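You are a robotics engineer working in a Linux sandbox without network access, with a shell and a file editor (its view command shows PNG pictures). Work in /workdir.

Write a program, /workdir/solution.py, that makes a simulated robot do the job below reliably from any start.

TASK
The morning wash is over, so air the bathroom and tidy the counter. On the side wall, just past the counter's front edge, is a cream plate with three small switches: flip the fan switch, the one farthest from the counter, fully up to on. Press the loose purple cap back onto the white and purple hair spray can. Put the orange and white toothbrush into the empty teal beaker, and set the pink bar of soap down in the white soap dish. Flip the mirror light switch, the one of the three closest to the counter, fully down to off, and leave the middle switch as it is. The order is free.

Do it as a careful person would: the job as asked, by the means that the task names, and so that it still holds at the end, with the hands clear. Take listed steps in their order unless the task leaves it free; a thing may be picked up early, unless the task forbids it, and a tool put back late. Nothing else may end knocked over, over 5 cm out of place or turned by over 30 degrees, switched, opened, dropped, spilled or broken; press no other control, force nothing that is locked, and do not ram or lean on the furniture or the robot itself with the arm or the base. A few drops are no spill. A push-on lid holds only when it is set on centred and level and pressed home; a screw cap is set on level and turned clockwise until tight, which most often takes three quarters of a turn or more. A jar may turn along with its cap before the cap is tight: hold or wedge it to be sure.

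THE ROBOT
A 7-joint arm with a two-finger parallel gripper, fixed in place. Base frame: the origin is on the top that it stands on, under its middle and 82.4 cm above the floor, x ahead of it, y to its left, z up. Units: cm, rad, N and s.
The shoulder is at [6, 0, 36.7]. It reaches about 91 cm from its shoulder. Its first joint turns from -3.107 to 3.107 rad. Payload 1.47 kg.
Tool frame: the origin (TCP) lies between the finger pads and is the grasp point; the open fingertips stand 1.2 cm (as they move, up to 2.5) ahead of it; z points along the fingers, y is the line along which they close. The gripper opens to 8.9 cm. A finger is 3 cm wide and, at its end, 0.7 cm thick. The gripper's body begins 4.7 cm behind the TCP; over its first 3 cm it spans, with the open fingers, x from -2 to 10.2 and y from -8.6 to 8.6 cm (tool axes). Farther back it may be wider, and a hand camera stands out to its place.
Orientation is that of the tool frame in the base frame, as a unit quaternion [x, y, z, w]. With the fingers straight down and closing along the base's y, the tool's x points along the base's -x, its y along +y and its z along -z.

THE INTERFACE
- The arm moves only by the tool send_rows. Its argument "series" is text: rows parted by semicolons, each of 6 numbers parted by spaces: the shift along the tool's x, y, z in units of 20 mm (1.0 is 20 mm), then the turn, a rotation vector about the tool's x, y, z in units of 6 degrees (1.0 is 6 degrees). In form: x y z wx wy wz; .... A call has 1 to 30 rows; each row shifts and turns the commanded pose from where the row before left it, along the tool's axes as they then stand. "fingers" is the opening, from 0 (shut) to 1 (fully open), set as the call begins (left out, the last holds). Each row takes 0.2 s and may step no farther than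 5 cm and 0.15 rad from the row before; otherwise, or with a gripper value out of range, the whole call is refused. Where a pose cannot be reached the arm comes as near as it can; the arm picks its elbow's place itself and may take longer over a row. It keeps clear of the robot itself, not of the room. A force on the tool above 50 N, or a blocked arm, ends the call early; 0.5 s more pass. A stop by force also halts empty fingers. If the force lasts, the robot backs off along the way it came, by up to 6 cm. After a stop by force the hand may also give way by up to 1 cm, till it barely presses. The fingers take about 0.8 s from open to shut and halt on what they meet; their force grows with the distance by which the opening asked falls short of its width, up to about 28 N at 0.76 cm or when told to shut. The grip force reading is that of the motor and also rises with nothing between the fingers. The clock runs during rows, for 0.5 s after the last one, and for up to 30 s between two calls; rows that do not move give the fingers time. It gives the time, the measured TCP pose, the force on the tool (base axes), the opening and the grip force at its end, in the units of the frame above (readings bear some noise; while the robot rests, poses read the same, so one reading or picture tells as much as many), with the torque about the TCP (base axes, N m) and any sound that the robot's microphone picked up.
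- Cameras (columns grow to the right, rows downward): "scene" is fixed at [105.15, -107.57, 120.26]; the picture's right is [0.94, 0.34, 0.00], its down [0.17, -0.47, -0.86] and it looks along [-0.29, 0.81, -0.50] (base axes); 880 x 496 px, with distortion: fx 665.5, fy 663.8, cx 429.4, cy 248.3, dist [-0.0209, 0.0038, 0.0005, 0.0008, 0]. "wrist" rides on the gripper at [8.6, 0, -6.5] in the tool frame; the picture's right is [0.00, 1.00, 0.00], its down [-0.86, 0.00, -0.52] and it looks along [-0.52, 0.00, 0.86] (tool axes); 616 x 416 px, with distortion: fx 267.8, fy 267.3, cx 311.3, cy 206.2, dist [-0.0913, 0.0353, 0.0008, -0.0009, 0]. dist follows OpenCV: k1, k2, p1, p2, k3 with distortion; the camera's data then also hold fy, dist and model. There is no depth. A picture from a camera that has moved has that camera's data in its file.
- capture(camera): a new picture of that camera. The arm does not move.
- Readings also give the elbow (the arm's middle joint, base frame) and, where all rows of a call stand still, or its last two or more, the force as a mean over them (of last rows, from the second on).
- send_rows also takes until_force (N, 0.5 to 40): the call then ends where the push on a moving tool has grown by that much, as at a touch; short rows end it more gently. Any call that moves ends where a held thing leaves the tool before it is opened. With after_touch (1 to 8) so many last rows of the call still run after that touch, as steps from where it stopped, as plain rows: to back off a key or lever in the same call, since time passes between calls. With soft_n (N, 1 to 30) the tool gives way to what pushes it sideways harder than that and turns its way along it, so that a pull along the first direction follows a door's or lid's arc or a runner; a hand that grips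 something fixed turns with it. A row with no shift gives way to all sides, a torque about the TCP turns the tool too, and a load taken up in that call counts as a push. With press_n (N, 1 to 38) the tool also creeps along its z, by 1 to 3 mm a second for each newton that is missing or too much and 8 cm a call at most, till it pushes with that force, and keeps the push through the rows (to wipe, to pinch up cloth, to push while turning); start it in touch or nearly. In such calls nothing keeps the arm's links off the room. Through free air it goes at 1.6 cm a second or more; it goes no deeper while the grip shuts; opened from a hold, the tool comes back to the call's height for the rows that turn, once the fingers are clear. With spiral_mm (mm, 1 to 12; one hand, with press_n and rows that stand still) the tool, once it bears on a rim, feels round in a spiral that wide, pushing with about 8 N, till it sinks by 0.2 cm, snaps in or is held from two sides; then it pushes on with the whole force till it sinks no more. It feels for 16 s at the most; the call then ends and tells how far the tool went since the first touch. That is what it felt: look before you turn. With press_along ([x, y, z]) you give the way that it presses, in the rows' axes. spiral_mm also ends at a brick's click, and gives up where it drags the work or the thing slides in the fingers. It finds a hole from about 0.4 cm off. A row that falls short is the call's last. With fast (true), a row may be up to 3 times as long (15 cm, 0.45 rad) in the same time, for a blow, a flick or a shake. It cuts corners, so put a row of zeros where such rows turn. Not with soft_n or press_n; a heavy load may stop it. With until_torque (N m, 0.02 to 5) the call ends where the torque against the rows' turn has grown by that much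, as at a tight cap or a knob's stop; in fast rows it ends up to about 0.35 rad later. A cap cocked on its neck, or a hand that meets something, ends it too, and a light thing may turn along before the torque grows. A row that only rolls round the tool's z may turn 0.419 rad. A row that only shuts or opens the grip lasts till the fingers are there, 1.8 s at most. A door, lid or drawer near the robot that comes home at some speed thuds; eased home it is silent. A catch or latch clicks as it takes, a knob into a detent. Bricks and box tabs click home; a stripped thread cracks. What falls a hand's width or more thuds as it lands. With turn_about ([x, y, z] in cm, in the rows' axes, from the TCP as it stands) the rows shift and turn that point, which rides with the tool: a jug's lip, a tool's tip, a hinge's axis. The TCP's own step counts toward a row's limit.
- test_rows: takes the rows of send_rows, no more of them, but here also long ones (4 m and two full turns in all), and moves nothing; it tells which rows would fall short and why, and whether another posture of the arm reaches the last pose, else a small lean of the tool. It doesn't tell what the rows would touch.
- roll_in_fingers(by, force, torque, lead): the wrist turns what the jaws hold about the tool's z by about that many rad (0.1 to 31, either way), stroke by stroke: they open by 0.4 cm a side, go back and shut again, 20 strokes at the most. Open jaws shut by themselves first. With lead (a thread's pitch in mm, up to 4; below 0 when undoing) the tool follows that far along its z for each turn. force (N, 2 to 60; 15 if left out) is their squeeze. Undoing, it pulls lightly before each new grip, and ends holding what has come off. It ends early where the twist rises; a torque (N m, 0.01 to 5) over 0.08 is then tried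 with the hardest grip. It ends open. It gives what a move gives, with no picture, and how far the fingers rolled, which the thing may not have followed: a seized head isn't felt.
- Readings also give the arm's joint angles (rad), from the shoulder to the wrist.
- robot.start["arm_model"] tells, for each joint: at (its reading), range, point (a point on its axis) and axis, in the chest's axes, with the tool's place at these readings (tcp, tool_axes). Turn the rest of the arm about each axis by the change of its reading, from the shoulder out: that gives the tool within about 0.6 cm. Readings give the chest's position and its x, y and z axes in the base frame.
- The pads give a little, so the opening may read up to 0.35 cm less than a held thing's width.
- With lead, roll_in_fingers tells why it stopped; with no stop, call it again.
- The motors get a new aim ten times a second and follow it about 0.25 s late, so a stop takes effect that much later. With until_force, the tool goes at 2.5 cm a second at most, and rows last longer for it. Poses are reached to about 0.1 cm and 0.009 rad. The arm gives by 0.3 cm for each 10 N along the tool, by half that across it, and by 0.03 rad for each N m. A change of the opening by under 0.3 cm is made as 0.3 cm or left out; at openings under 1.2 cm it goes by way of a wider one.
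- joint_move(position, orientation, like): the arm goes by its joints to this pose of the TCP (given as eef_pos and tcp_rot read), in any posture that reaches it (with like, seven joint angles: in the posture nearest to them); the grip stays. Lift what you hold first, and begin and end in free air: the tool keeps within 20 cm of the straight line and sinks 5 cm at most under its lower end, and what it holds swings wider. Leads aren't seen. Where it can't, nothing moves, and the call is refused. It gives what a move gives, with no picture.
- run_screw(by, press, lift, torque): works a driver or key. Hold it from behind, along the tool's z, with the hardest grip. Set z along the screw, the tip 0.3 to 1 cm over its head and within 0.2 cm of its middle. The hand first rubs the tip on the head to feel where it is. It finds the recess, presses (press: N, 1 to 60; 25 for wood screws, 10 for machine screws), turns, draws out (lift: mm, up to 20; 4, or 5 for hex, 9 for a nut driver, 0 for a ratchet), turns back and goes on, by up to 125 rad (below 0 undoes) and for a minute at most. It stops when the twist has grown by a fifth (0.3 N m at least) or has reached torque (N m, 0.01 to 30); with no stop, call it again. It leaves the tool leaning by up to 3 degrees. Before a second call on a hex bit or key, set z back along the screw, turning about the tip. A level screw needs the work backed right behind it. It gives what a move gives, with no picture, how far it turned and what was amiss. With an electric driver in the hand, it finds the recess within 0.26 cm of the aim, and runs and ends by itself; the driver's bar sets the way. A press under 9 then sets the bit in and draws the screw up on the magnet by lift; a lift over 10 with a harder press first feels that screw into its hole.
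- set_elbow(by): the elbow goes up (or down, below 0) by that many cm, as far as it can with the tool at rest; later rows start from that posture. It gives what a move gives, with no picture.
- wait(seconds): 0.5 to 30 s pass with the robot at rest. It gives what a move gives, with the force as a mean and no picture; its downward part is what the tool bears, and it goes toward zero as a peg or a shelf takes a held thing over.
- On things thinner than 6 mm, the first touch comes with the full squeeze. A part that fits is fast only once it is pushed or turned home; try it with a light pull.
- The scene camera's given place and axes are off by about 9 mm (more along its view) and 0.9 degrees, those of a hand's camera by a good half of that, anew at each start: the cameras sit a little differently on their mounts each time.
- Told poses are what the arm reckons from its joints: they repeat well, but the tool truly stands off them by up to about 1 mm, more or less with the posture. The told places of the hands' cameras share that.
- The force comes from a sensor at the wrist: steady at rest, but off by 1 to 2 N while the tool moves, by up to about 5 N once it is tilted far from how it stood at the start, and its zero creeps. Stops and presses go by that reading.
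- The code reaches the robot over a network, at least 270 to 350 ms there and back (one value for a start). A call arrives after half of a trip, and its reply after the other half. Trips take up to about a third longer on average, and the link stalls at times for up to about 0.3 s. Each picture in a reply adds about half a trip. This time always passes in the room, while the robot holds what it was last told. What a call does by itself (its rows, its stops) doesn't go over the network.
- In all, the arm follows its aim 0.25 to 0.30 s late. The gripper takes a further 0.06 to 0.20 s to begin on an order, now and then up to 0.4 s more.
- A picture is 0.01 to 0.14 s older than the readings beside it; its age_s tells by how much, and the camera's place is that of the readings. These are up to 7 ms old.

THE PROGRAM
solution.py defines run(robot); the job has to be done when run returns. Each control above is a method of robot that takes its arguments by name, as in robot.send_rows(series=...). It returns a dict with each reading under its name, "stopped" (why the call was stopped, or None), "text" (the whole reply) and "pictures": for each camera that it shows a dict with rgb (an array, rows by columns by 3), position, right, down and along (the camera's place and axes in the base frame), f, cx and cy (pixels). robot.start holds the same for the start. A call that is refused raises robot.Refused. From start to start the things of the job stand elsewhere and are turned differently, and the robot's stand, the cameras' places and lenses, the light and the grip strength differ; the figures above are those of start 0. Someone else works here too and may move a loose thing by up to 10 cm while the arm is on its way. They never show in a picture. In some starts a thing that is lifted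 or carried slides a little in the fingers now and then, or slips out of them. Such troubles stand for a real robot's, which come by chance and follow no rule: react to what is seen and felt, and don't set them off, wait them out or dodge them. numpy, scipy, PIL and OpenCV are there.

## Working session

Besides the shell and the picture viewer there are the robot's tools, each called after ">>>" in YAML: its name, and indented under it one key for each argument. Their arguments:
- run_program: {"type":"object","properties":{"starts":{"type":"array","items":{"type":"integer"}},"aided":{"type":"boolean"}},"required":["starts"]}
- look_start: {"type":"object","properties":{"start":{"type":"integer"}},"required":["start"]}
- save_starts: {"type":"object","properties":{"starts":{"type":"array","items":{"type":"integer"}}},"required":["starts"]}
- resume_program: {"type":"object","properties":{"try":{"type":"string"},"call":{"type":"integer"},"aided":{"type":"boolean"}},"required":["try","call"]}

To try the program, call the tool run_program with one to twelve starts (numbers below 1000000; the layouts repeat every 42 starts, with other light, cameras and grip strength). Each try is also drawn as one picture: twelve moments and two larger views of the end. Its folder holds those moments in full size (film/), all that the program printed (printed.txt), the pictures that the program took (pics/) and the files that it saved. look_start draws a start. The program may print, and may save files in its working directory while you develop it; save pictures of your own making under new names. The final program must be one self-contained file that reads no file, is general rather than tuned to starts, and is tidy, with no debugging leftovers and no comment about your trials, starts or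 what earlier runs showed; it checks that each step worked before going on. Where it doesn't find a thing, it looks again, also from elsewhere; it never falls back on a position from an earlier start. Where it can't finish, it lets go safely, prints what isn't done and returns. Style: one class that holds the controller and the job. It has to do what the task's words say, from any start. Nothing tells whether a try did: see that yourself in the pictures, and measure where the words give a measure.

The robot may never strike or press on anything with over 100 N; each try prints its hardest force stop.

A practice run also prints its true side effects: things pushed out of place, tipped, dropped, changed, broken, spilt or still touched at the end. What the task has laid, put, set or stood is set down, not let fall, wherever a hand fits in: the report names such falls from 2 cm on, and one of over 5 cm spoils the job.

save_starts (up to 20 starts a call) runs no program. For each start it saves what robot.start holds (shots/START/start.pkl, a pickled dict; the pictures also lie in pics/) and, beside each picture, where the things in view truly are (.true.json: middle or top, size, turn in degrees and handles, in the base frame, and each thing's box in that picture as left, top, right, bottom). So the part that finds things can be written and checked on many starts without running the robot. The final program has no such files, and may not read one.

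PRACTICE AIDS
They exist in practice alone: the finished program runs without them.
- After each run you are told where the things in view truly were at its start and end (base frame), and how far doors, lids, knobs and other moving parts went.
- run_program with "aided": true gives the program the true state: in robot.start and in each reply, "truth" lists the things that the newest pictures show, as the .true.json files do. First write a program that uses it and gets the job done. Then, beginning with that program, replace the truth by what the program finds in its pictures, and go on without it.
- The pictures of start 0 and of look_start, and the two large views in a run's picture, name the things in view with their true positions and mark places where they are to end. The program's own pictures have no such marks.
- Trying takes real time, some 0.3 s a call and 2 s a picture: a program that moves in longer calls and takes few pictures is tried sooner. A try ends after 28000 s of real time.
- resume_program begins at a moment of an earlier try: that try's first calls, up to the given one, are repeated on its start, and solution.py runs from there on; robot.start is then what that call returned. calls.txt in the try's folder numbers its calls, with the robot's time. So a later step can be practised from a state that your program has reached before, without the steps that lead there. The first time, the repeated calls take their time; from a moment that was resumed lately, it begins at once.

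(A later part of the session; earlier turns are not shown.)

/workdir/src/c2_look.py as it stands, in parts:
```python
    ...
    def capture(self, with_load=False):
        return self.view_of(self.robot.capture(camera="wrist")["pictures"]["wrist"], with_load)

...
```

>>> run_program:
  starts: [282,283,284,285,286,287,288,289,290,291,292,293]

```text
start 282: the program ran to its end; ended at 430 s after 239 calls; force stops 0; side effects: none; picture: runs/079_start282/film.png
truly, at the start (base frame, cm): fan switch middle [83.4, -36.6, 32.0], turned to -26.0 degrees (shut -26.0, open 26.0); hair spray can middle [80.3, -0.8, 7.7], turned 38.0 degrees; toothbrush middle [61.2, -5.0, 0.8], turned 131.0 degrees; tooth beaker middle [59.9, 10.4, 5.0], turned 172.0 degrees; bar of soap middle [31.7, -7.7, 1.5], turned -125.0 degrees; soap dish middle [40.0, 4.0, 1.2], turned 0.0 degrees; mirror light switch middle [83.4, -27.4, 33.2], turned to 26.0 degrees (shut -26.0, open 26.0); refill cap middle [25.0, 38.5, 18.9], turned -6.0 degrees
truly, at the end (base frame, cm): fan switch middle [83.4, -36.6, 33.2], turned to 26.0 degrees (shut -26.0, open 26.0); hair spray can middle [80.4, -0.6, 7.7], turned 38.0 degrees; toothbrush middle [59.0, 12.0, 9.0], turned 120.0 degrees; tooth beaker middle [59.9, 10.4, 5.0], turned 172.0 degrees; bar of soap middle [40.1, 3.9, 2.4], turned 180.0 degrees; soap dish middle [40.0, 4.0, 1.2], turned 0.0 degrees; mirror light switch middle [83.4, -27.4, 32.0], turned to -26.0 degrees (shut -26.0, open 26.0); hair dryer cord middle [63.0, 28.5, 1.8]; hair dryer plug middle [82.0, 20.0, 19.6], turned -90.0 degrees; hairbrush middle [38.5, 14.6, 2.0], turned 4.0 degrees; hair dryer middle [37.6, 31.6, 2.6], turned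 -54.0 degrees; lid middle [80.4, -0.6, 14.4], turned -91.0 degrees; hair dryer switch middle [38.8, 34.6, 2.3], slid to -0.0 (shut 0.0, open 3.0); toothbrush charger plug middle [82.0, 40.0, 19.6], turned -90.0 degrees; dryer nozzle middle [28.5, 23.7, 2.8], turned -54.0 degrees; toothbrush charger cord middle [75.2, 42.8, 7.4]
truly, parts that move: fan switch turns from -26 (shut) to 26 (open) degrees: -26 at the start, -26 to 26 on the way, 26 at the end; mirror light switch turns from -26 (shut) to 26 (open) degrees: 26 at the start, -26 to 26 on the way, -26 at the end; hair dryer switch slides from 0 (shut) to 30 (open) mm: -0 at the start, -0 to -0 on the way, -0 at the end; ceiling light switch turns from -26 (shut) to 26 (open) degrees: 26 at the start, 26 to 26 on the way, 26 at the end; top right drawer slides from 0 (shut) to 420 (open) mm: 0 at the start, 0 to 0 on the way, 0 at the end; right cupboard door turns from 0 (shut) to 105 (open) degrees: 0 at the start, 0 to 0 on the way, 0 at the end; toothbrush button slides from 0 (shut) to 2 (open) mm: -0 at the start, -0 to -0 on the way, -0 at the end; middle right drawer slides from 0 (shut) to 420 (open) mm: 0 at the start, 0 to 0 on the way, 0 at the end
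The job is done.

start 283: the program ran to its end; ended at 489 s after 263 calls; force stops 0; side effects: none; picture: runs/079_start283/film.png
truly, at the start (base frame, cm): fan switch middle [93.4, -36.6, 32.0], turned to -26.0 degrees (shut -26.0, open 26.0); hair spray can middle [66.3, 7.0, 7.7], turned 58.0 degrees; toothbrush middle [54.6, -4.6, 0.8], turned -160.0 degrees; tooth beaker middle [89.0, -3.6, 5.0], turned -87.0 degrees; bar of soap middle [21.7, -10.7, 1.5], turned -38.0 degrees; soap dish middle [28.7, 10.9, 1.2], turned 87.0 degrees; mirror light switch middle [93.4, -27.4, 33.2], turned to 26.0 degrees (shut -26.0, open 26.0)
truly, at the end (base frame, cm): fan switch middle [93.4, -36.6, 33.2], turned to 25.6 degrees (shut -26.0, open 26.0); hair spray can middle [66.3, 6.9, 7.7], turned 58.0 degrees; toothbrush middle [91.2, -3.6, 9.5], turned 3.0 degrees; tooth beaker middle [89.0, -3.6, 5.0], turned -87.0 degrees; bar of soap middle [28.7, 11.0, 2.4], turned 87.0 degrees; soap dish middle [28.7, 10.9, 1.2], turned 87.0 degrees; mirror light switch middle [93.4, -27.4, 32.0], turned to -26.0 degrees (shut -26.0, open 26.0); lid middle [66.3, 6.9, 14.4], turned 0.0 degrees; hair dryer plug middle [92.0, 20.0, 19.6], turned -90.0 degrees; ceiling light switch middle [93.4, -32.0, 33.2], turned to 26.0 degrees (shut -26.0, open 26.0); hair dryer cord middle [73.0, 28.5, 1.8]; hairbrush middle [48.5, 14.6, 2.0], turned 4.0 degrees; top right drawer middle [70.9, 7.9, -15.2], slid to 0.0 (shut 0.0, open 42.0)
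truly, parts that move: fan switch turns from -26 (shut) to 26 (open) degrees: -26 at the start, -26 to 26 on the way, 25.6 at the end; mirror light switch turns from -26 (shut) to 26 (open) degrees: 26 at the start, -26 to 26 on the way, -26 at the end; hair dryer switch slides from 0 (shut) to 30 (open) mm: -0 at the start, -0 to -0 on the way, -0 at the end; ceiling light switch turns from -26 (shut) to 26 (open) degrees: 26 at the start, 26 to 26 on the way, 26 at the end; right cupboard door turns from 0 (shut) to 105 (open) degrees: 0 at the start, 0 to 0 on the way, 0 at the end; shampoo bottle flip lid turns from 0 (shut) to 150 (open) degrees: -0 at the start, -0 to -0 on the way, -0 at the end; top right drawer slides from 0 (shut) to 420 (open) mm: 0 at the start, 0 to 0 on the way, 0 at the end; middle right drawer slides from 0 (shut) to 420 (open) mm: 0 at the start, 0 to 0 on the way, 0 at the end
The job is done.

start 284: the program ran to its end; ended at 440 s after 243 calls; force stops 0; side effects: none; picture: runs/079_start284/film.png
truly, at the start (base frame, cm): fan switch middle [84.9, 33.1, 32.0], turned to -26.0 degrees (shut -26.0, open 26.0); hair spray can middle [59.2, 52.3, 7.7], turned -145.0 degrees; toothbrush middle [50.0, 33.9, 0.8], turned -145.0 degrees; tooth beaker middle [39.5, 48.6, 5.0], turned -141.0 degrees; bar of soap middle [20.4, 7.1, 1.5], turned 120.0 degrees; soap dish middle [27.2, 23.0, 1.2], turned -53.0 degrees; mirror light switch middle [78.4, 39.6, 33.2], turned to 26.0 degrees (shut -26.0, open 26.0)
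truly, at the end (base frame, cm): fan switch middle [84.9, 33.1, 33.2], turned to 26.0 degrees (shut -26.0, open 26.0); hair spray can middle [59.1, 52.1, 7.7], turned -145.0 degrees; toothbrush middle [37.8, 49.1, 9.0], turned 160.0 degrees; tooth beaker middle [39.5, 48.6, 5.0], turned -141.0 degrees; bar of soap middle [27.2, 22.5, 2.4], turned -54.0 degrees; soap dish middle [27.1, 22.9, 1.2], turned -53.0 degrees; mirror light switch middle [78.4, 39.6, 32.0], turned to -26.0 degrees (shut -26.0, open 26.0); lid middle [59.1, 52.1, 14.4], turned 175.0 degrees; hairbrush middle [16.9, 37.5, 2.0], turned 49.0 degrees; hair dryer plug middle [43.8, 72.1, 19.6], turned -45.0 degrees; hair dryer cord middle [24.4, 64.7, 1.8]; hair dryer middle [4.2, 49.0, 2.6], turned -9.0 degrees; dryer nozzle middle [3.4, 36.9, 2.8], turned -9.0 degrees; top right drawer middle [37.5, 48.7, -15.2], slid to 0.0 (shut 0.0, open 42.0); hair dryer switch middle [3.0, 51.9, 2.3], slid to -0.0 (shut 0.0, open 3.0); toothbrush charger plug middle [29.7, 86.2, 19.6], turned -45.0 degrees
truly, parts that move: fan switch turns from -26 (shut) to 26 (open) degrees: -26 at the start, -26 to 26 on the way, 26 at the end; mirror light switch turns from -26 (shut) to 26 (open) degrees: 26 at the start, -26 to 26 on the way, -26 at the end; ceiling light switch turns from -26 (shut) to 26 (open) degrees: 26 at the start, 26 to 26 on the way, 26 at the end; top right drawer slides from 0 (shut) to 420 (open) mm: 0 at the start, 0 to 0 on the way, 0 at the end; right cupboard door turns from 0 (shut) to 105 (open) degrees: 0 at the start, 0 to 0 on the way, 0 at the end; hair dryer switch slides from 0 (shut) to 30 (open) mm: -0 at the start, -0 to -0 on the way, -0 at the end; middle right drawer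 slides from 0 (shut) to 420 (open) mm: 0 at the start, 0 to 0 on the way, 0 at the end
The job is done.

start 285: the program ran to its end; ended at 422 s after 235 calls; force stops 0; side effects: none; picture: runs/079_start285/film.png
truly, at the start (base frame, cm): fan switch middle [92.0, 40.2, 32.0], turned to -26.0 degrees (shut -26.0, open 26.0); hair spray can middle [67.9, 51.6, 7.7], turned 99.0 degrees; toothbrush middle [48.7, 29.7, 0.8], turned 56.0 degrees; tooth beaker middle [41.0, 43.9, 5.0], turned -125.0 degrees; bar of soap middle [33.5, 36.3, 1.5], turned 89.0 degrees; soap dish middle [22.2, 18.7, 1.2], turned -169.0 degrees; mirror light switch middle [85.5, 46.7, 33.2], turned to 26.0 degrees (shut -26.0, open 26.0)
truly, at the end (base frame, cm): fan switch middle [92.0, 40.2, 33.2], turned to 25.4 degrees (shut -26.0, open 26.0); hair spray can middle [67.9, 51.5, 7.7], turned 99.0 degrees; toothbrush middle [42.1, 45.4, 9.0], turned 59.0 degrees; tooth beaker middle [41.0, 43.9, 5.0], turned -125.0 degrees; bar of soap middle [22.3, 18.4, 2.4], turned -169.0 degrees; soap dish middle [22.2, 18.7, 1.2], turned -169.0 degrees; mirror light switch middle [85.5, 46.7, 32.0], turned to -25.9 degrees (shut -26.0, open 26.0); hairbrush middle [24.0, 44.6, 2.0], turned 49.0 degrees; lid middle [67.9, 51.5, 14.4], turned 35.0 degrees; hair dryer middle [11.3, 56.0, 2.6], turned -9.0 degrees; dryer nozzle middle [10.4, 44.0, 2.8], turned -9.0 degrees; hair dryer cord middle [31.5, 71.8, 1.8]; hair dryer switch middle [10.1, 59.0, 2.3], slid to -0.0 (shut 0.0, open 3.0); hair dryer plug middle [50.9, 79.2, 19.6], turned -45.0 degrees; top right drawer middle [44.6, 55.8, -15.2], slid to 0.0 (shut 0.0, open 42.0); refill cap middle [-2.5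, 52.0, 18.9], turned 39.0 degrees
truly, parts that move: fan switch turns from -26 (shut) to 26 (open) degrees: -26 at the start, -26 to 26 on the way, 25.4 at the end; mirror light switch turns from -26 (shut) to 26 (open) degrees: 26 at the start, -25.9 to 26 on the way, -25.9 at the end; ceiling light switch turns from -26 (shut) to 26 (open) degrees: 26 at the start, 26 to 26 on the way, 26 at the end; top right drawer slides from 0 (shut) to 420 (open) mm: 0 at the start, 0 to 0 on the way, 0 at the end; right cupboard door turns from 0 (shut) to 105 (open) degrees: 0 at the start, 0 to 0 on the way, 0 at the end; middle right drawer slides from 0 (shut) to 420 (open) mm: 0 at the start, 0 to 0 on the way, 0 at the end; hair dryer switch slides from 0 (shut) to 30 (open) mm: -0 at the start, -0 to -0 on the way, -0 at the end
The job is done.

start 286: the program ran to its end; ended at 617 s after 335 calls; force stops 0; side effects: none; picture: runs/079_start286/film.png
truly, at the start (base frame, cm): fan switch middle [92.0, 40.2, 32.0], turned to -26.0 degrees (shut -26.0, open 26.0); hair spray can middle [66.3, 55.2, 7.7], turned 134.0 degrees; toothbrush middle [42.8, 33.9, 0.8], turned 33.0 degrees; tooth beaker middle [46.0, 52.4, 5.0], turned -124.0 degrees; bar of soap middle [23.2, 17.2, 1.5], turned -104.0 degrees; soap dish middle [32.5, 38.2, 1.2], turned 45.0 degrees; mirror light switch middle [85.5, 46.7, 33.2], turned to 26.0 degrees (shut -26.0, open 26.0); refill cap middle [-2.5, 52.0, 18.9], turned 39.0 degrees
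truly, at the end (base frame, cm): fan switch middle [92.0, 40.2, 33.2], turned to 25.5 degrees (shut -26.0, open 26.0); hair spray can middle [66.3, 55.1, 7.7], turned 133.0 degrees; toothbrush middle [47.3, 53.8, 9.0], turned 60.0 degrees; tooth beaker middle [46.0, 52.4, 5.0], turned -124.0 degrees; bar of soap middle [33.0, 38.1, 2.4], turned -130.0 degrees; soap dish middle [32.5, 38.2, 1.2], turned 45.0 degrees; mirror light switch middle [85.5, 46.7, 32.0], turned to -26.0 degrees (shut -26.0, open 26.0); lid middle [66.3, 55.1, 14.4], turned 51.0 degrees; hairbrush middle [24.0, 44.6, 2.0], turned 49.0 degrees; hair dryer plug middle [50.9, 79.2, 19.6], turned -45.0 degrees; hair dryer cord middle [31.5, 71.8, 1.8]; hair dryer middle [11.3, 56.0, 2.6], turned -9.0 degrees; top right drawer middle [44.6, 55.8, -15.2], slid to 0.0 (shut 0.0, open 42.0); dryer nozzle middle [10.4, 44.0, 2.8], turned -9.0 degrees; hair dryer switch middle [10.1, 59.0, 2.3], slid to -0.0 (shut 0.0, open 3.0)
truly, parts that move: fan switch turns from -26 (shut) to 26 (open) degrees: -26 at the start, -26 to 26 on the way, 25.5 at the end; mirror light switch turns from -26 (shut) to 26 (open) degrees: 26 at the start, -26 to 26 on the way, -26 at the end; ceiling light switch turns from -26 (shut) to 26 (open) degrees: 26 at the start, 26 to 26 on the way, 26 at the end; right cupboard door turns from 0 (shut) to 105 (open) degrees: 0 at the start, 0 to 0 on the way, 0 at the end; top right drawer slides from 0 (shut) to 420 (open) mm: 0 at the start, 0 to 0 on the way, 0 at the end; hair dryer switch slides from 0 (shut) to 30 (open) mm: -0 at the start, -0 to -0 on the way, -0 at the end; middle right drawer slides from 0 (shut) to 420 (open) mm: 0 at the start, 0 to 0 on the way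, 0 at the end
The job is done.

start 287: the program ran to its end; ended at 636 s after 350 calls; force stops 0; side effects: none; picture: runs/079_start287/film.png
truly, at the start (base frame, cm): fan switch middle [88.4, 29.6, 32.0], turned to -26.0 degrees (shut -26.0, open 26.0); hair spray can middle [40.9, 32.8, 7.7], turned -167.0 degrees; toothbrush middle [32.2, 10.7, 0.8], turned 92.0 degrees; tooth beaker middle [45.1, 41.9, 5.0], turned 45.0 degrees; bar of soap middle [22.6, -0.2, 1.5], turned -52.0 degrees; soap dish middle [29.0, 27.6, 1.2], turned 45.0 degrees; mirror light switch middle [81.9, 36.1, 33.2], turned to 26.0 degrees (shut -26.0, open 26.0)
truly, at the end (base frame, cm): fan switch middle [88.4, 29.6, 33.2], turned to 26.0 degrees (shut -26.0, open 26.0); hair spray can middle [40.9, 32.6, 7.7], turned -166.0 degrees; toothbrush middle [46.0, 40.3, 9.0], turned -58.0 degrees; tooth beaker middle [45.0, 41.9, 5.0], turned 45.0 degrees; bar of soap middle [29.2, 27.7, 2.4], turned 44.0 degrees; soap dish middle [29.0, 27.6, 1.2], turned 45.0 degrees; mirror light switch middle [81.9, 36.1, 32.0], turned to -26.0 degrees (shut -26.0, open 26.0); lid middle [40.9, 32.6, 14.4], turned 56.0 degrees; hairbrush middle [20.4, 34.0, 2.0], turned 49.0 degrees; hair dryer plug middle [47.4, 68.6, 19.6], turned -45.0 degrees; hair dryer cord middle [27.9, 61.2, 1.8]; hair dryer middle [7.8, 45.4, 2.6], turned -9.0 degrees; ceiling light switch middle [85.2, 32.8, 33.2], turned to 26.0 degrees (shut -26.0, open 26.0); top right drawer middle [41.0, 45.2, -15.2], slid to 0.0 (shut 0.0, open 42.0); dryer nozzle middle [6.9, 33.4, 2.8], turned -9.0 degrees
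truly, parts that move: fan switch turns from -26 (shut) to 26 (open) degrees: -26 at the start, -26 to 26 on the way, 26 at the end; mirror light switch turns from -26 (shut) to 26 (open) degrees: 26 at the start, -26 to 26 on the way, -26 at the end; hair dryer switch slides from 0 (shut) to 30 (open) mm: -0 at the start, -0 to -0 on the way, -0 at the end; ceiling light switch turns from -26 (shut) to 26 (open) degrees: 26 at the start, 26 to 26 on the way, 26 at the end; right cupboard door turns from 0 (shut) to 105 (open) degrees: 0 at the start, 0 to 0 on the way, 0 at the end; top right drawer slides from 0 (shut) to 420 (open) mm: 0 at the start, 0 to 0 on the way, 0 at the end; middle right drawer slides from 0 (shut) to 420 (open) mm: 0 at the start, 0 to 0 on the way, 0 at the end
The job is done.

start 288: the program ran to its end; ended at 556 s after 307 calls; force stops 0; side effects: none; picture: runs/079_start288/film.png
truly, at the start (base frame, cm): fan switch middle [93.4, -36.6, 32.0], turned to -26.0 degrees (shut -26.0, open 26.0); hair spray can middle [86.7, -10.5, 7.7], turned -32.0 degrees; toothbrush middle [68.3, -9.6, 0.8], turned 18.0 degrees; tooth beaker middle [70.0, 4.0, 5.0], turned -134.0 degrees; bar of soap middle [25.2, -4.2, 1.5], turned -153.0 degrees; soap dish middle [42.8, -2.9, 1.2], turned 50.0 degrees; mirror light switch middle [93.4, -27.4, 33.2], turned to 26.0 degrees (shut -26.0, open 26.0)
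truly, at the end (base frame, cm): fan switch middle [93.4, -36.6, 33.2], turned to 25.9 degrees (shut -26.0, open 26.0); hair spray can middle [86.7, -10.7, 7.7], turned -32.0 degrees; toothbrush middle [71.7, 4.6, 9.0], turned 18.0 degrees; tooth beaker middle [70.0, 4.0, 5.0], turned -135.0 degrees; bar of soap middle [42.9, -2.9, 2.4], turned -131.0 degrees; soap dish middle [42.8, -2.9, 1.2], turned 50.0 degrees; mirror light switch middle [93.4, -27.4, 32.0], turned to -26.0 degrees (shut -26.0, open 26.0); lid middle [86.7, -10.7, 14.4], turned 0.0 degrees; hairbrush middle [48.5, 14.6, 2.0], turned 4.0 degrees; hair dryer plug middle [92.0, 20.0, 19.6], turned -90.0 degrees; hair dryer cord middle [73.0, 28.5, 1.8]; hair dryer middle [47.6, 31.6, 2.6], turned -54.0 degrees; dryer nozzle middle [38.5, 23.7, 2.8], turned -54.0 degrees; top right drawer middle [70.9, 7.9, -15.2], slid to 0.0 (shut 0.0, open 42.0); hair dryer switch middle [48.8, 34.6, 2.3], slid to -0.0 (shut 0.0, open 3.0); toothbrush charger plug middle [92.0, 40.0, 19.6], turned -90.0 degrees
truly, parts that move: fan switch turns from -26 (shut) to 26 (open) degrees: -26 at the start, -26 to 26 on the way, 25.9 at the end; mirror light switch turns from -26 (shut) to 26 (open) degrees: 26 at the start, -26 to 26 on the way, -26 at the end; hair dryer switch slides from 0 (shut) to 30 (open) mm: -0 at the start, -0 to -0 on the way, -0 at the end; ceiling light switch turns from -26 (shut) to 26 (open) degrees: 26 at the start, 26 to 26 on the way, 26 at the end; top right drawer slides from 0 (shut) to 420 (open) mm: 0 at the start, 0 to 0 on the way, 0 at the end; right cupboard door turns from 0 (shut) to 105 (open) degrees: 0 at the start, 0 to 0 on the way, 0 at the end; middle right drawer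 slides from 0 (shut) to 420 (open) mm: 0 at the start, 0 to 0 on the way, 0 at the end
The job is done.

start 289: the program ran to its end; ended at 543 s after 302 calls; force stops 0; side effects: none; picture: runs/079_start289/film.png
truly, at the start (base frame, cm): fan switch middle [92.0, 40.2, 32.0], turned to -26.0 degrees (shut -26.0, open 26.0); hair spray can middle [63.6, 58.5, 7.7], turned 8.0 degrees; toothbrush middle [65.1, 45.3, 0.8], turned -132.0 degrees; tooth beaker middle [43.3, 56.0, 5.0], turned 104.0 degrees; bar of soap middle [24.5, 14.6, 1.5], turned 72.0 degrees; soap dish middle [32.5, 38.2, 1.2], turned 45.0 degrees; mirror light switch middle [85.5, 46.7, 33.2], turned to 26.0 degrees (shut -26.0, open 26.0)
truly, at the end (base frame, cm): fan switch middle [92.0, 40.2, 33.2], turned to 26.0 degrees (shut -26.0, open 26.0); hair spray can middle [63.7, 58.4, 7.7], turned 7.0 degrees; toothbrush middle [41.9, 57.1, 9.0], turned 145.0 degrees; tooth beaker middle [43.3, 56.0, 5.0], turned 104.0 degrees; bar of soap middle [32.7, 38.1, 2.4], turned 45.0 degrees; soap dish middle [32.5, 38.2, 1.2], turned 45.0 degrees; mirror light switch middle [85.5, 46.7, 32.0], turned to -26.0 degrees (shut -26.0, open 26.0); hairbrush middle [24.0, 44.6, 2.0], turned 49.0 degrees; lid middle [63.7, 58.4, 14.4], turned 24.0 degrees; hair dryer cord middle [31.5, 71.8, 1.8]; hair dryer middle [11.3, 56.0, 2.6], turned -9.0 degrees; hair dryer plug middle [50.9, 79.2, 19.6], turned -45.0 degrees; hair dryer switch middle [10.1, 59.0, 2.3], slid to -0.0 (shut 0.0, open 3.0); dryer nozzle middle [10.4, 44.0, 2.8], turned -9.0 degrees; toothbrush head middle [17.9, 86.8, 20.4], turned 45.0 degrees; refill cap middle [-2.5, 52.0, 18.9], turned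 39.0 degrees
truly, parts that move: fan switch turns from -26 (shut) to 26 (open) degrees: -26 at the start, -26 to 26 on the way, 26 at the end; mirror light switch turns from -26 (shut) to 26 (open) degrees: 26 at the start, -26 to 26 on the way, -26 at the end; hair dryer switch slides from 0 (shut) to 30 (open) mm: -0 at the start, -0 to -0 on the way, -0 at the end; ceiling light switch turns from -26 (shut) to 26 (open) degrees: 26 at the start, 26 to 26 on the way, 26 at the end; right cupboard door turns from 0 (shut) to 105 (open) degrees: 0 at the start, 0 to 0 on the way, 0 at the end; top right drawer slides from 0 (shut) to 420 (open) mm: 0 at the start, 0 to 0 on the way, 0 at the end; middle right drawer slides from 0 (shut) to 420 (open) mm: 0 at the start, 0 to 0 on the way, 0 at the end; toothbrush button slides from 0 (shut) to 2 (open) mm: -0 at the start, -0 to -0 on the way, -0 at the end
The job is done.

start 290: the program ran to its end; ended at 526 s after 296 calls; force stops 0; side effects: none; picture: runs/079_start290/film.png
truly, at the start (base frame, cm): fan switch middle [93.4, -36.6, 32.0], turned to -26.0 degrees (shut -26.0, open 26.0); hair spray can middle [70.0, -0.9, 7.7], turned -2.0 degrees; toothbrush middle [61.7, -11.1, 0.8], turned 155.0 degrees; tooth beaker middle [60.7, 3.5, 5.0], turned -44.0 degrees; bar of soap middle [27.6, -6.2, 1.5], turned 123.0 degrees; soap dish middle [43.1, -8.0, 1.2], turned -69.0 degrees; mirror light switch middle [93.4, -27.4, 33.2], turned to 26.0 degrees (shut -26.0, open 26.0)
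truly, at the end (base frame, cm): fan switch middle [93.4, -36.6, 33.2], turned to 26.0 degrees (shut -26.0, open 26.0); hair spray can middle [70.1, -0.9, 7.7], turned -2.0 degrees; toothbrush middle [60.2, 9.0, 9.0], turned 82.0 degrees; tooth beaker middle [60.1, 7.1, 5.0], turned -44.0 degrees; bar of soap middle [43.0, -8.2, 2.4], turned 112.0 degrees; soap dish middle [43.1, -8.0, 1.2], turned -69.0 degrees; mirror light switch middle [93.4, -27.4, 32.0], turned to -26.0 degrees (shut -26.0, open 26.0); lid middle [70.1, -0.9, 14.4], turned 0.0 degrees; hairbrush middle [48.5, 14.6, 2.0], turned 4.0 degrees; hair dryer middle [47.6, 31.6, 2.6], turned -54.0 degrees; hair dryer cord middle [73.0, 28.5, 1.8]; hair dryer plug middle [92.0, 20.0, 19.6], turned -90.0 degrees; dryer nozzle middle [38.5, 23.7, 2.8], turned -54.0 degrees; refill cap middle [35.0, 38.5, 18.9], turned -6.0 degrees; toothbrush head middle [74.0, 48.7, 20.4], turned 0.0 degrees; top right drawer middle [70.9, 7.9, -15.2], slid to 0.0 (shut 0.0, open 42.0)
truly, parts that move: fan switch turns from -26 (shut) to 26 (open) degrees: -26 at the start, -26 to 26 on the way, 26 at the end; mirror light switch turns from -26 (shut) to 26 (open) degrees: 26 at the start, -26 to 26 on the way, -26 at the end; hair dryer switch slides from 0 (shut) to 30 (open) mm: -0 at the start, -0 to -0 on the way, -0 at the end; ceiling light switch turns from -26 (shut) to 26 (open) degrees: 26 at the start, 26 to 26 on the way, 26 at the end; top right drawer slides from 0 (shut) to 420 (open) mm: 0 at the start, 0 to 0 on the way, 0 at the end; right cupboard door turns from 0 (shut) to 105 (open) degrees: 0 at the start, 0 to 0 on the way, 0 at the end; middle right drawer slides from 0 (shut) to 420 (open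) mm: 0 at the start, 0 to 0 on the way, 0 at the end
The job is done.

start 291: the program ran to its end; ended at 469 s after 266 calls; force stops 0; side effects: none; picture: runs/079_start291/film.png
truly, at the start (base frame, cm): fan switch middle [29.6, -88.4, 32.0], turned to -26.0 degrees (shut -26.0, open 26.0); hair spray can middle [38.8, -63.6, 7.7], turned -104.0 degrees; toothbrush middle [36.1, -46.4, 0.8], turned -82.0 degrees; tooth beaker middle [51.8, -59.4, 5.0], turned 111.0 degrees; bar of soap middle [9.5, -18.0, 1.5], turned -103.0 degrees; soap dish middle [20.0, -26.6, 1.2], turned -160.0 degrees; mirror light switch middle [36.1, -81.9, 33.2], turned to 26.0 degrees (shut -26.0, open 26.0)
truly, at the end (base frame, cm): fan switch middle [29.6, -88.4, 33.2], turned to 25.9 degrees (shut -26.0, open 26.0); hair spray can middle [38.7, -63.6, 7.7], turned -104.0 degrees; toothbrush middle [52.9, -60.4, 9.1], turned -39.0 degrees; tooth beaker middle [51.8, -59.4, 5.0], turned 111.0 degrees; bar of soap middle [20.1, -26.8, 2.4], turned -160.0 degrees; soap dish middle [20.0, -26.7, 1.2], turned -160.0 degrees; mirror light switch middle [36.1, -81.9, 32.0], turned to -26.0 degrees (shut -26.0, open 26.0); lid middle [38.7, -63.6, 14.4], turned -84.0 degrees; ceiling light switch middle [32.9, -85.1, 33.2], turned to 26.0 degrees (shut -26.0, open 26.0); hair dryer cord middle [61.2, -27.9, 1.8]; hairbrush middle [34.0, -20.4, 2.0], turned -41.0 degrees; top right drawer middle [45.2, -41.0, -15.2], slid to 0.0 (shut 0.0, open 42.0)
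truly, parts that move: fan switch turns from -26 (shut) to 26 (open) degrees: -26 at the start, -26 to 25.9 on the way, 25.9 at the end; mirror light switch turns from -26 (shut) to 26 (open) degrees: 26 at the start, -26 to 26 on the way, -26 at the end; hair dryer switch slides from 0 (shut) to 30 (open) mm: -0 at the start, -0 to -0 on the way, -0 at the end; ceiling light switch turns from -26 (shut) to 26 (open) degrees: 26 at the start, 26 to 26 on the way, 26 at the end; top right drawer slides from 0 (shut) to 420 (open) mm: 0 at the start, 0 to 0 on the way, 0 at the end; right cupboard door turns from 0 (shut) to 105 (open) degrees: 0 at the start, 0 to 0 on the way, 0 at the end; middle right drawer slides from 0 (shut) to 420 (open) mm: 0 at the start, 0 to 0 on the way, 0 at the end
The job is done.

start 292: the program ran to its end; ended at 594 s after 327 calls; force stops 0; side effects: none; picture: runs/079_start292/film.png
truly, at the start (base frame, cm): fan switch middle [92.0, 40.2, 32.0], turned to -26.0 degrees (shut -26.0, open 26.0); hair spray can middle [67.0, 56.8, 7.7], turned 9.0 degrees; toothbrush middle [59.9, 43.6, 0.8], turned -145.0 degrees; tooth beaker middle [42.7, 57.3, 5.0], turned 71.0 degrees; bar of soap middle [13.9, 24.2, 1.5], turned -5.0 degrees; soap dish middle [40.5, 32.2, 1.2], turned 170.0 degrees; mirror light switch middle [85.5, 46.7, 33.2], turned to 26.0 degrees (shut -26.0, open 26.0)
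truly, at the end (base frame, cm): fan switch middle [92.0, 40.2, 33.2], turned to 25.4 degrees (shut -26.0, open 26.0); hair spray can middle [66.9, 56.4, 7.7], turned 9.0 degrees; toothbrush middle [41.3, 58.4, 9.0], turned 143.0 degrees; tooth beaker middle [42.7, 57.3, 5.0], turned 71.0 degrees; bar of soap middle [40.6, 32.2, 2.4], turned -10.0 degrees; soap dish middle [40.5, 32.2, 1.2], turned 170.0 degrees; mirror light switch middle [85.5, 46.7, 32.0], turned to -26.0 degrees (shut -26.0, open 26.0); hairbrush middle [24.0, 44.6, 2.0], turned 49.0 degrees; hair dryer plug middle [50.9, 79.2, 19.6], turned -45.0 degrees; hair dryer cord middle [31.5, 71.8, 1.8]; lid middle [66.9, 56.4, 14.4], turned 15.0 degrees; hair dryer middle [11.3, 56.0, 2.6], turned -9.0 degrees; hair dryer switch middle [10.1, 59.0, 2.3], slid to -0.0 (shut 0.0, open 3.0); dryer nozzle middle [10.4, 44.0, 2.8], turned -9.0 degrees; top right drawer middle [44.6, 55.8, -15.2], slid to 0.0 (shut 0.0, open 42.0); toothbrush charger plug middle [36.8, 93.3, 19.6], turned -45.0 degrees
truly, parts that move: fan switch turns from -26 (shut) to 26 (open) degrees: -26 at the start, -26 to 26 on the way, 25.4 at the end; mirror light switch turns from -26 (shut) to 26 (open) degrees: 26 at the start, -26 to 26 on the way, -26 at the end; ceiling light switch turns from -26 (shut) to 26 (open) degrees: 26 at the start, 26 to 26 on the way, 26 at the end; shampoo bottle flip lid turns from 0 (shut) to 150 (open) degrees: -0 at the start, -0 to -0 on the way, -0 at the end; right cupboard door turns from 0 (shut) to 105 (open) degrees: 0 at the start, 0 to 0 on the way, 0 at the end; top right drawer slides from 0 (shut) to 420 (open) mm: 0 at the start, 0 to 0 on the way, 0 at the end; hair dryer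 switch slides from 0 (shut) to 30 (open) mm: -0 at the start, -0 to -0 on the way, -0 at the end; middle right drawer slides from 0 (shut) to 420 (open) mm: 0 at the start, 0 to 0 on the way, 0 at the end
The job is done.

start 293: the program ran to its end; ended at 492 s after 267 calls; force stops 0; side effects: none; picture: runs/079_start293/film.png
truly, at the start (base frame, cm): fan switch middle [88.4, 36.6, 32.0], turned to -26.0 degrees (shut -26.0, open 26.0); hair spray can middle [55.0, 56.8, 7.7], turned -30.0 degrees; toothbrush middle [54.4, 42.8, 0.8], turned 64.0 degrees; tooth beaker middle [42.0, 45.0, 5.0], turned 115.0 degrees; bar of soap middle [20.4, 17.3, 1.5], turned 75.0 degrees; soap dish middle [35.4, 24.0, 1.2], turned 6.0 degrees; mirror light switch middle [81.9, 43.1, 33.2], turned to 26.0 degrees (shut -26.0, open 26.0); refill cap middle [-6.0, 48.4, 18.9], turned 39.0 degrees; shampoo bottle flip lid middle [-17.3, 55.5, 20.0], turned to -0.0 degrees (shut 0.0, open 150.0)
truly, at the end (base frame, cm): fan switch middle [88.4, 36.6, 33.2], turned to 26.0 degrees (shut -26.0, open 26.0); hair spray can middle [55.0, 56.7, 7.7], turned -30.0 degrees; toothbrush middle [40.6, 46.2, 9.0], turned 142.0 degrees; tooth beaker middle [42.0, 45.0, 5.0], turned 115.0 degrees; bar of soap middle [35.5, 24.0, 2.4], turned -174.0 degrees; soap dish middle [35.4, 24.0, 1.2], turned 6.0 degrees; mirror light switch middle [81.9, 43.1, 32.0], turned to -26.0 degrees (shut -26.0, open 26.0); lid middle [55.0, 56.7, 14.4], turned 65.0 degrees; hairbrush middle [20.4, 41.1, 2.0], turned 49.0 degrees; hair dryer middle [7.8, 52.5, 2.6], turned -9.0 degrees; hair dryer cord middle [28.0, 68.3, 1.8]; hair dryer plug middle [47.4, 75.6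, 19.6], turned -45.0 degrees; dryer nozzle middle [6.9, 40.4, 2.8], turned -9.0 degrees; hair dryer switch middle [6.5, 55.5, 2.3], slid to -0.0 (shut 0.0, open 3.0); top right drawer middle [41.0, 52.2, -15.2], slid to 0.0 (shut 0.0, open 42.0)
truly, parts that move: fan switch turns from -26 (shut) to 26 (open) degrees: -26 at the start, -26 to 26 on the way, 26 at the end; mirror light switch turns from -26 (shut) to 26 (open) degrees: 26 at the start, -26 to 26 on the way, -26 at the end; shampoo bottle flip lid turns from 0 (shut) to 150 (open) degrees: -0 at the start, -0 to -0 on the way, -0 at the end; ceiling light switch turns from -26 (shut) to 26 (open) degrees: 26 at the start, 26 to 26 on the way, 26 at the end; hair dryer switch slides from 0 (shut) to 30 (open) mm: -0 at the start, -0 to -0 on the way, -0 at the end; right cupboard door turns from 0 (shut) to 105 (open) degrees: 0 at the start, 0 to 0 on the way, 0 at the end; top right drawer slides from 0 (shut) to 420 (open) mm: 0 at the start, 0 to 0 on the way, 0 at the end; middle right drawer slides from 0 (shut) to 420 (open) mm: 0 at the start, 0 to 0 on the way, 0 at the end
The job is done.
```

```bash
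cd /workdir && python3 dev/seq.py 079; cat dev/seq.py; cat dev/ush.py; cat dev/pick.py; ls runs/079_start286 | head; head -20 runs/079_start286/calls.txt
```

```text
282 22 39 27 17 12 28 18 13 33 26 16 11 26 24 23 33 28 18 13 26 19 7 33
283 26 39 23 13 8 33 24 14 9 25 15 10 33 30 20 15 30 28 28 33 25 15 10 44 37 25 33
284 22 39 32 22 17 33 23 18 33 27 17 12 27 25 25 33 31 21 16 32 24 13 33
285 22 39 24 14 9 25 15 10 33 32 23 17 33 30 30 33 25 15 10 44 37 25 33
286 35 39 39 23 13 8 24 14 9 33 32 22 17 32 22 33 33 33 33 33 33 33 32 23 18 32 30 30 33 25 15 10 44 37 25 33
287 39 39 30 21 15 33 28 18 13 23 13 8 33 23 13 8 23 23 13 30 20 15 31 21 16 33 28 18 13 28 26 26 33 30 21 15 29 22 11 33
288 34 39 23 13 8 24 14 9 32 31 21 16 31 21 32 32 32 32 32 32 32 32 22 17 32 30 30 32 27 17 12 43 36 24 32
289 34 39 24 14 9 25 15 10 33 32 22 17 32 22 33 33 33 33 33 33 33 32 23 17 33 30 30 33 31 21 16 32 24 13 33
290 31 39 23 13 8 24 14 9 33 31 20 16 30 28 28 33 31 20 15 32 33 34 24 19 33 31 20 16 29 22 10 33
291 26 39 25 15 10 33 23 13 8 24 14 9 33 30 20 15 30 28 28 33 28 18 13 26 19 8 33
292 38 39 25 15 10 33 23 13 8 24 14 9 33 32 22 17 32 22 33 33 33 33 33 33 33 33 23 18 33 31 31 33 31 21 16 32 24 13 33
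293 26 39 25 15 10 33 25 15 10 26 16 11 32 26 16 11 26 24 23 33 28 18 13 25 18 7 33
# for unaided runs: what lies between the fingers in each low wrist picture
import sys,glob,json,cv2,numpy as np
for r in sorted(glob.glob(f'/workdir/runs/{sys.argv[1]}_*')):
    T=[float(l.split()[1]) for l in open(r+'/calls.txt') if 'capture' in l]; out=[]
    for t,f in zip(T,sorted(glob.glob(r+'/pics/*_wrist.png'))[1:]):
        c=json.load(open(f[:-3]+'json'))
        if t<130: continue
        out.append('%d'%c['position'][2])
    print(r[-3:],len(out),' '.join(out))
import sys,glob,cv2,numpy as np
r,t0,t1=sys.argv[1],float(sys.argv[2]),float(sys.argv[3]); k=int(sys.argv[4]) if len(sys.argv)>4 else 1
T=[float(l.split()[1]) for l in open(f'/workdir/runs/{r}/calls.txt') if 'capture' in l]
F=[(t,f) for t,f in zip(T,sorted(glob.glob(f'/workdir/runs/{r}/pics/*_wrist.png'))[1:]) if t0<=t<=t1][::k][:30]
ims=[]
for t,f in F:
    im=cv2.resize(cv2.imread(f),(246,166),interpolation=cv2.INTER_AREA); cv2.putText(im,f'{f[-13:-10]} {t:.0f}s',(3,14),0,.45,(0,255,255),1); ims.append(im)
while len(ims)%6: ims.append(ims[0]*0)
cv2.imwrite('/workdir/view/a.png',np.vstack([np.hstack(ims[i:i+6]) for i in range(0,len(ims),6)]))
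"""Sheet of the wrist pictures taken with the camera low (grasp and set-down looks) plus the first high look after each."""
import sys,glob,cv2,json,numpy as np
r,t0,t1=sys.argv[1],float(sys.argv[2]),float(sys.argv[3])
T=[float(l.split()[1]) for l in open(f'/workdir/runs/{r}/calls.txt') if 'capture' in l]
A=[(t,f,json.load(open(f[:-4]+'.json'))['position'][2] if glob.glob(f[:-4]+'.json') else 99) for t,f in zip(T,sorted(glob.glob(f'/workdir/runs/{r}/pics/*_wrist.png'))[1:])]
F=[]
for i,(t,f,z) in enumerate(A[:-1]):
    if t0<=t<=t1 and z<24.5 and A[i+1][2]>z+3:
        F.append((t,f))
        if A[i+1][2]>31.5 and A[i+2][2]>31.5: F.append(A[i+1][:2])
ims=[]
for t,f in F[:30]:
    im=cv2.resize(cv2.imread(f),(246,166),interpolation=cv2.INTER_AREA); cv2.putText(im,f'{f[-13:-10]} {t:.0f}s',(3,14),0,.45,(0,255,255),1); ims.append(im)
while len(ims)%6: ims.append(ims[0]*0)
cv2.imwrite('/workdir/view/a.png',np.vstack([np.hstack(ims[i:i+6]) for i in range(0,len(ims),6)]))
calls.txt
film
film.png
pics
printed.txt
solution.py
1 0.2 s capture
2 2.7 s joint_move
3 4.8 s joint_move
4 6.8 s joint_move
5 8.2 s wait
6 8.6 s capture
7 11.0 s joint_move
8 13.2 s joint_move
9 14.5 s wait
10 14.9 s capture
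11 17.5 s joint_move
12 19.9 s joint_move
13 22.2 s joint_move
14 23.6 s wait
15 24.0 s capture
16 26.5 s joint_move
17 28.9 s joint_move
18 30.3 s wait
19 30.6 s capture
20 34.5 s joint_move
```

```bash
cd /workdir && python3 dev/ush.py 079_start287 130 640 1 && cp view/a.png view/a287.png && python3 dev/ush.py 079_start287 440 640 1 && cp view/a.png view/b287.png
```

```text
(no output)
```

View /workdir/view/a287.png

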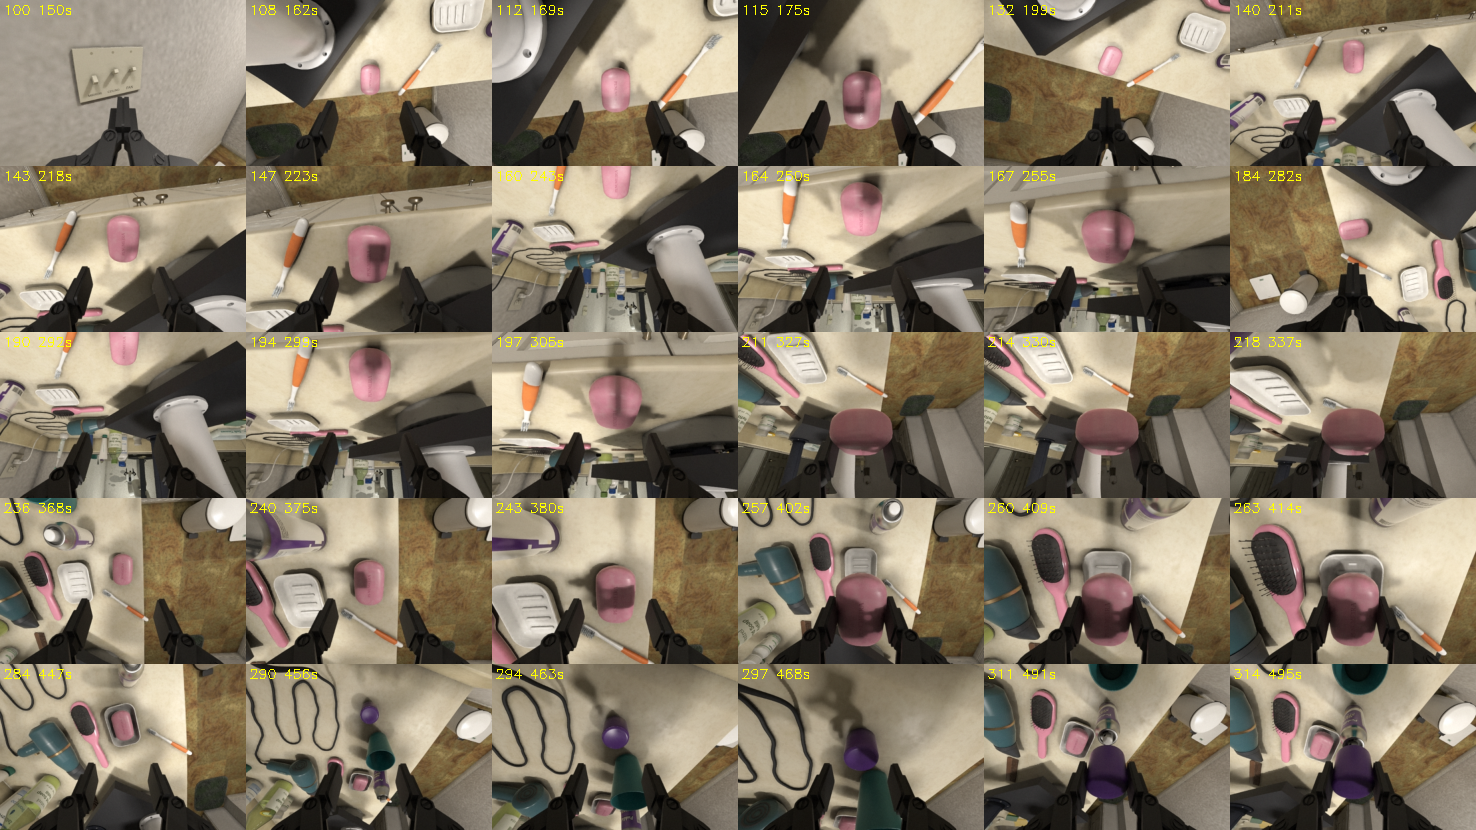

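```bash
cd /workdir && sed -n 114,212p runs/079_start287/calls.txt | awk '{printf "%s:%s:%s  ", $1,$2,$4}'; echo; cat runs/079_start287/printed.txt; ls runs/079_start287/pics | head -5; cat runs/079_start287/pics/147_wrist.json; python3 dev/ush.py 079_start290 130 640 1
```

```text
114:216.5:send_rows  115:217.9:wait  116:218.2:capture  117:221.5:send_rows  118:222.8:wait  119:223.2:capture  120:225.0:send_rows  121:226.3:wait  122:228.5:send_rows  123:229.8:wait  124:232.3:send_rows  125:233.6:wait  126:234.9:send_rows  127:236.3:wait  128:238.7:joint_move  129:241.2:joint_move  130:242.5:wait  131:242.8:capture  132:248.4:send_rows  133:249.8:wait  134:250.1:capture  135:253.7:send_rows  136:255.0:wait  137:255.4:capture  138:257.9:send_rows  139:259.2:wait  140:260.6:send_rows  141:261.9:wait  142:264.2:send_rows  143:265.5:wait  144:267.9:send_rows  145:270.0:send_rows  146:271.3:wait  147:274.0:send_rows  148:275.4:wait  149:277.7:joint_move  150:280.1:joint_move  151:281.4:wait  152:281.9:capture  153:284.2:send_rows  154:285.6:wait  155:288.0:joint_move  156:290.4:joint_move  157:291.7:wait  158:292.0:capture  159:297.5:send_rows  160:298.9:wait  161:299.2:capture  162:302.9:send_rows  163:304.3:wait  164:304.6:capture  165:307.3:send_rows  166:308.6:wait  167:309.9:send_rows  168:311.3:wait  169:313.4:send_rows  170:314.7:wait  171:316.8:send_rows  172:318.2:wait  173:321.3:send_rows  174:322.6:wait  175:324.9:joint_move  176:326.3:wait  177:326.6:capture  178:328.0:joint_move  179:329.3:wait  180:329.6:capture  181:335.0:send_rows  182:336.4:wait  183:336.7:capture  184:340.5:send_rows  185:341.8:wait  186:343.8:send_rows  187:345.1:wait  188:348.2:send_rows  189:349.5:wait  190:351.5:send_rows  191:352.9:wait  192:355.2:send_rows  193:356.5:wait  194:359.6:send_rows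  195:360.9:wait  196:362.4:send_rows  197:363.8:wait  198:365.9:joint_move  199:367.2:wait  200:367.6:capture  201:373.2:send_rows  202:374.6:wait  203:374.9:capture  204:378.3:send_rows  205:379.6:wait  206:380.0:capture  207:382.6:send_rows  208:383.9:wait  209:385.4:send_rows  210:386.9:wait  211:389.0:send_rows  212:390.3:wait  
The job is done.
000_scene.json
000_scene.png
000_wrist.json
000_wrist.png
001_wrist.json
{"position": [28.27, -6.51, 13.27], "right": [-0.7909, -0.612, -0.0009], "down": [-0.5241, 0.6766, 0.5173], "along": [-0.316, 0.4095, -0.8559], "f": 267.8, "cx": 311.3, "cy": 206.2, "fy": 267.3, "dist": [-0.0913, 0.0353, 0.0008, -0.0009, 0], "model": "radial", "age_s": 0.039}
```

View /workdir/runs/079_start287/film.png

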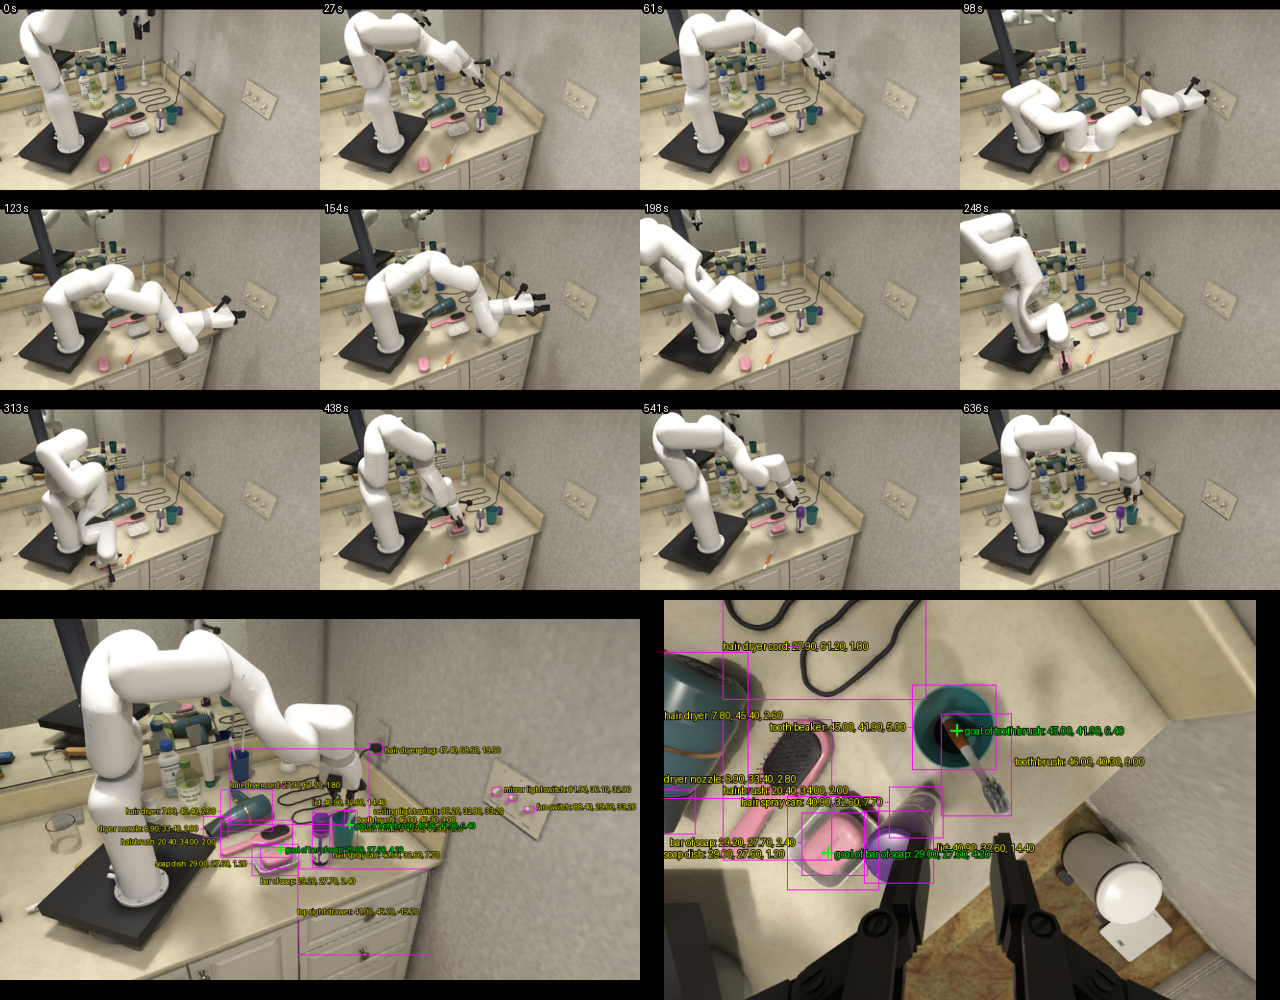

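```bash
cd /workdir && cat > solution.py <<'E'
import numpy as np
def run(robot):
    print(robot.start["text"])
    print(robot.start["stopped"])
    robot.capture(camera="scene")
    robot.capture(camera="wrist")
E
```

```text
(no output)
```

>>> resume_program:
  try: "079_start287"
  call: 120

```text
start 287: the program ran to its end; ended at 226 s after 2 calls; force stops 0; side effects: none; picture: runs/080_start287/film.png
truly, at the start (base frame, cm): fan switch middle [88.4, 29.6, 32.0], turned to -26.0 degrees (shut -26.0, open 26.0); hair spray can middle [40.9, 32.8, 7.7], turned -167.0 degrees; toothbrush middle [32.2, 10.7, 0.8], turned 92.0 degrees; tooth beaker middle [45.1, 41.9, 5.0], turned 45.0 degrees; bar of soap middle [22.6, -0.2, 1.5], turned -52.0 degrees; soap dish middle [29.0, 27.6, 1.2], turned 45.0 degrees; mirror light switch middle [81.9, 36.1, 33.2], turned to 26.0 degrees (shut -26.0, open 26.0)
truly, at the end (base frame, cm): fan switch middle [88.4, 29.6, 33.2], turned to 26.0 degrees (shut -26.0, open 26.0); hair spray can middle [40.9, 32.8, 7.7], turned -167.0 degrees; toothbrush middle [32.2, 10.7, 0.8], turned 92.0 degrees; tooth beaker middle [45.1, 41.9, 5.0], turned 45.0 degrees; bar of soap middle [23.1, 0.3, 1.5], turned -53.0 degrees; soap dish middle [29.0, 27.6, 1.2], turned 45.0 degrees; mirror light switch middle [81.9, 36.1, 32.0], turned to -26.0 degrees (shut -26.0, open 26.0); hairbrush middle [20.4, 34.0, 2.0], turned 49.0 degrees; nail brush middle [-19.1, 9.2, 1.7], turned 70.0 degrees; right cupboard door middle [29.4, 4.5, -36.9], turned to 0.0 degrees (shut 0.0, open 105.0); hair dryer middle [7.8, 45.4, 2.6], turned -9.0 degrees
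truly, parts that move: fan switch turns from -26 (shut) to 26 (open) degrees: -26 at the start, -26 to 26 on the way, 26 at the end; mirror light switch turns from -26 (shut) to 26 (open) degrees: 26 at the start, -26 to 26 on the way, -26 at the end; hair dryer switch slides from 0 (shut) to 30 (open) mm: -0 at the start, -0 to -0 on the way, -0 at the end; ceiling light switch turns from -26 (shut) to 26 (open) degrees: 26 at the start, 26 to 26 on the way, 26 at the end; right cupboard door turns from 0 (shut) to 105 (open) degrees: 0 at the start, 0 to 0 on the way, 0 at the end
clock: 225.0
eef_pos: [23.16, 0.39, 6.12]
tcp_rot: [0.895, -0.445, 0.0, 0.002]
ft_force: [0.2, -0.5, -0.3]
wrist_torque: [0.09, 0.01, 0.0]
opening: 7.16
gripper_force: 0.0
joint angles: [3.068, -0.208, -2.684, 2.899, 2.133, -0.11, -0.838]
elbow: [16.81, 1.51, 64.4]
out of reach, approached as far as the arm can: row 3 (row 3: joint 1 at its end (1 is at the shoulder); short by 0.4 cm and 0.0 rad)
joints allow a turn about the tool's z of: [1.571, -2.618]
chest position: [0.01, 0.0, 36.71]
chest axes: [[1.0, 0.0, 0.0], [0.0, 1.0, 0.0], [0.0, 0.0, 1.0]]
None
```

```bash
cd /workdir && cp old/solution_079.py solution.py && ls runs | tail -3
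```

```text
079_start292
079_start293
080_start287
```

```bash
cd /workdir && cmp solution.py old/solution_079.py && echo same
```

```text
same
```

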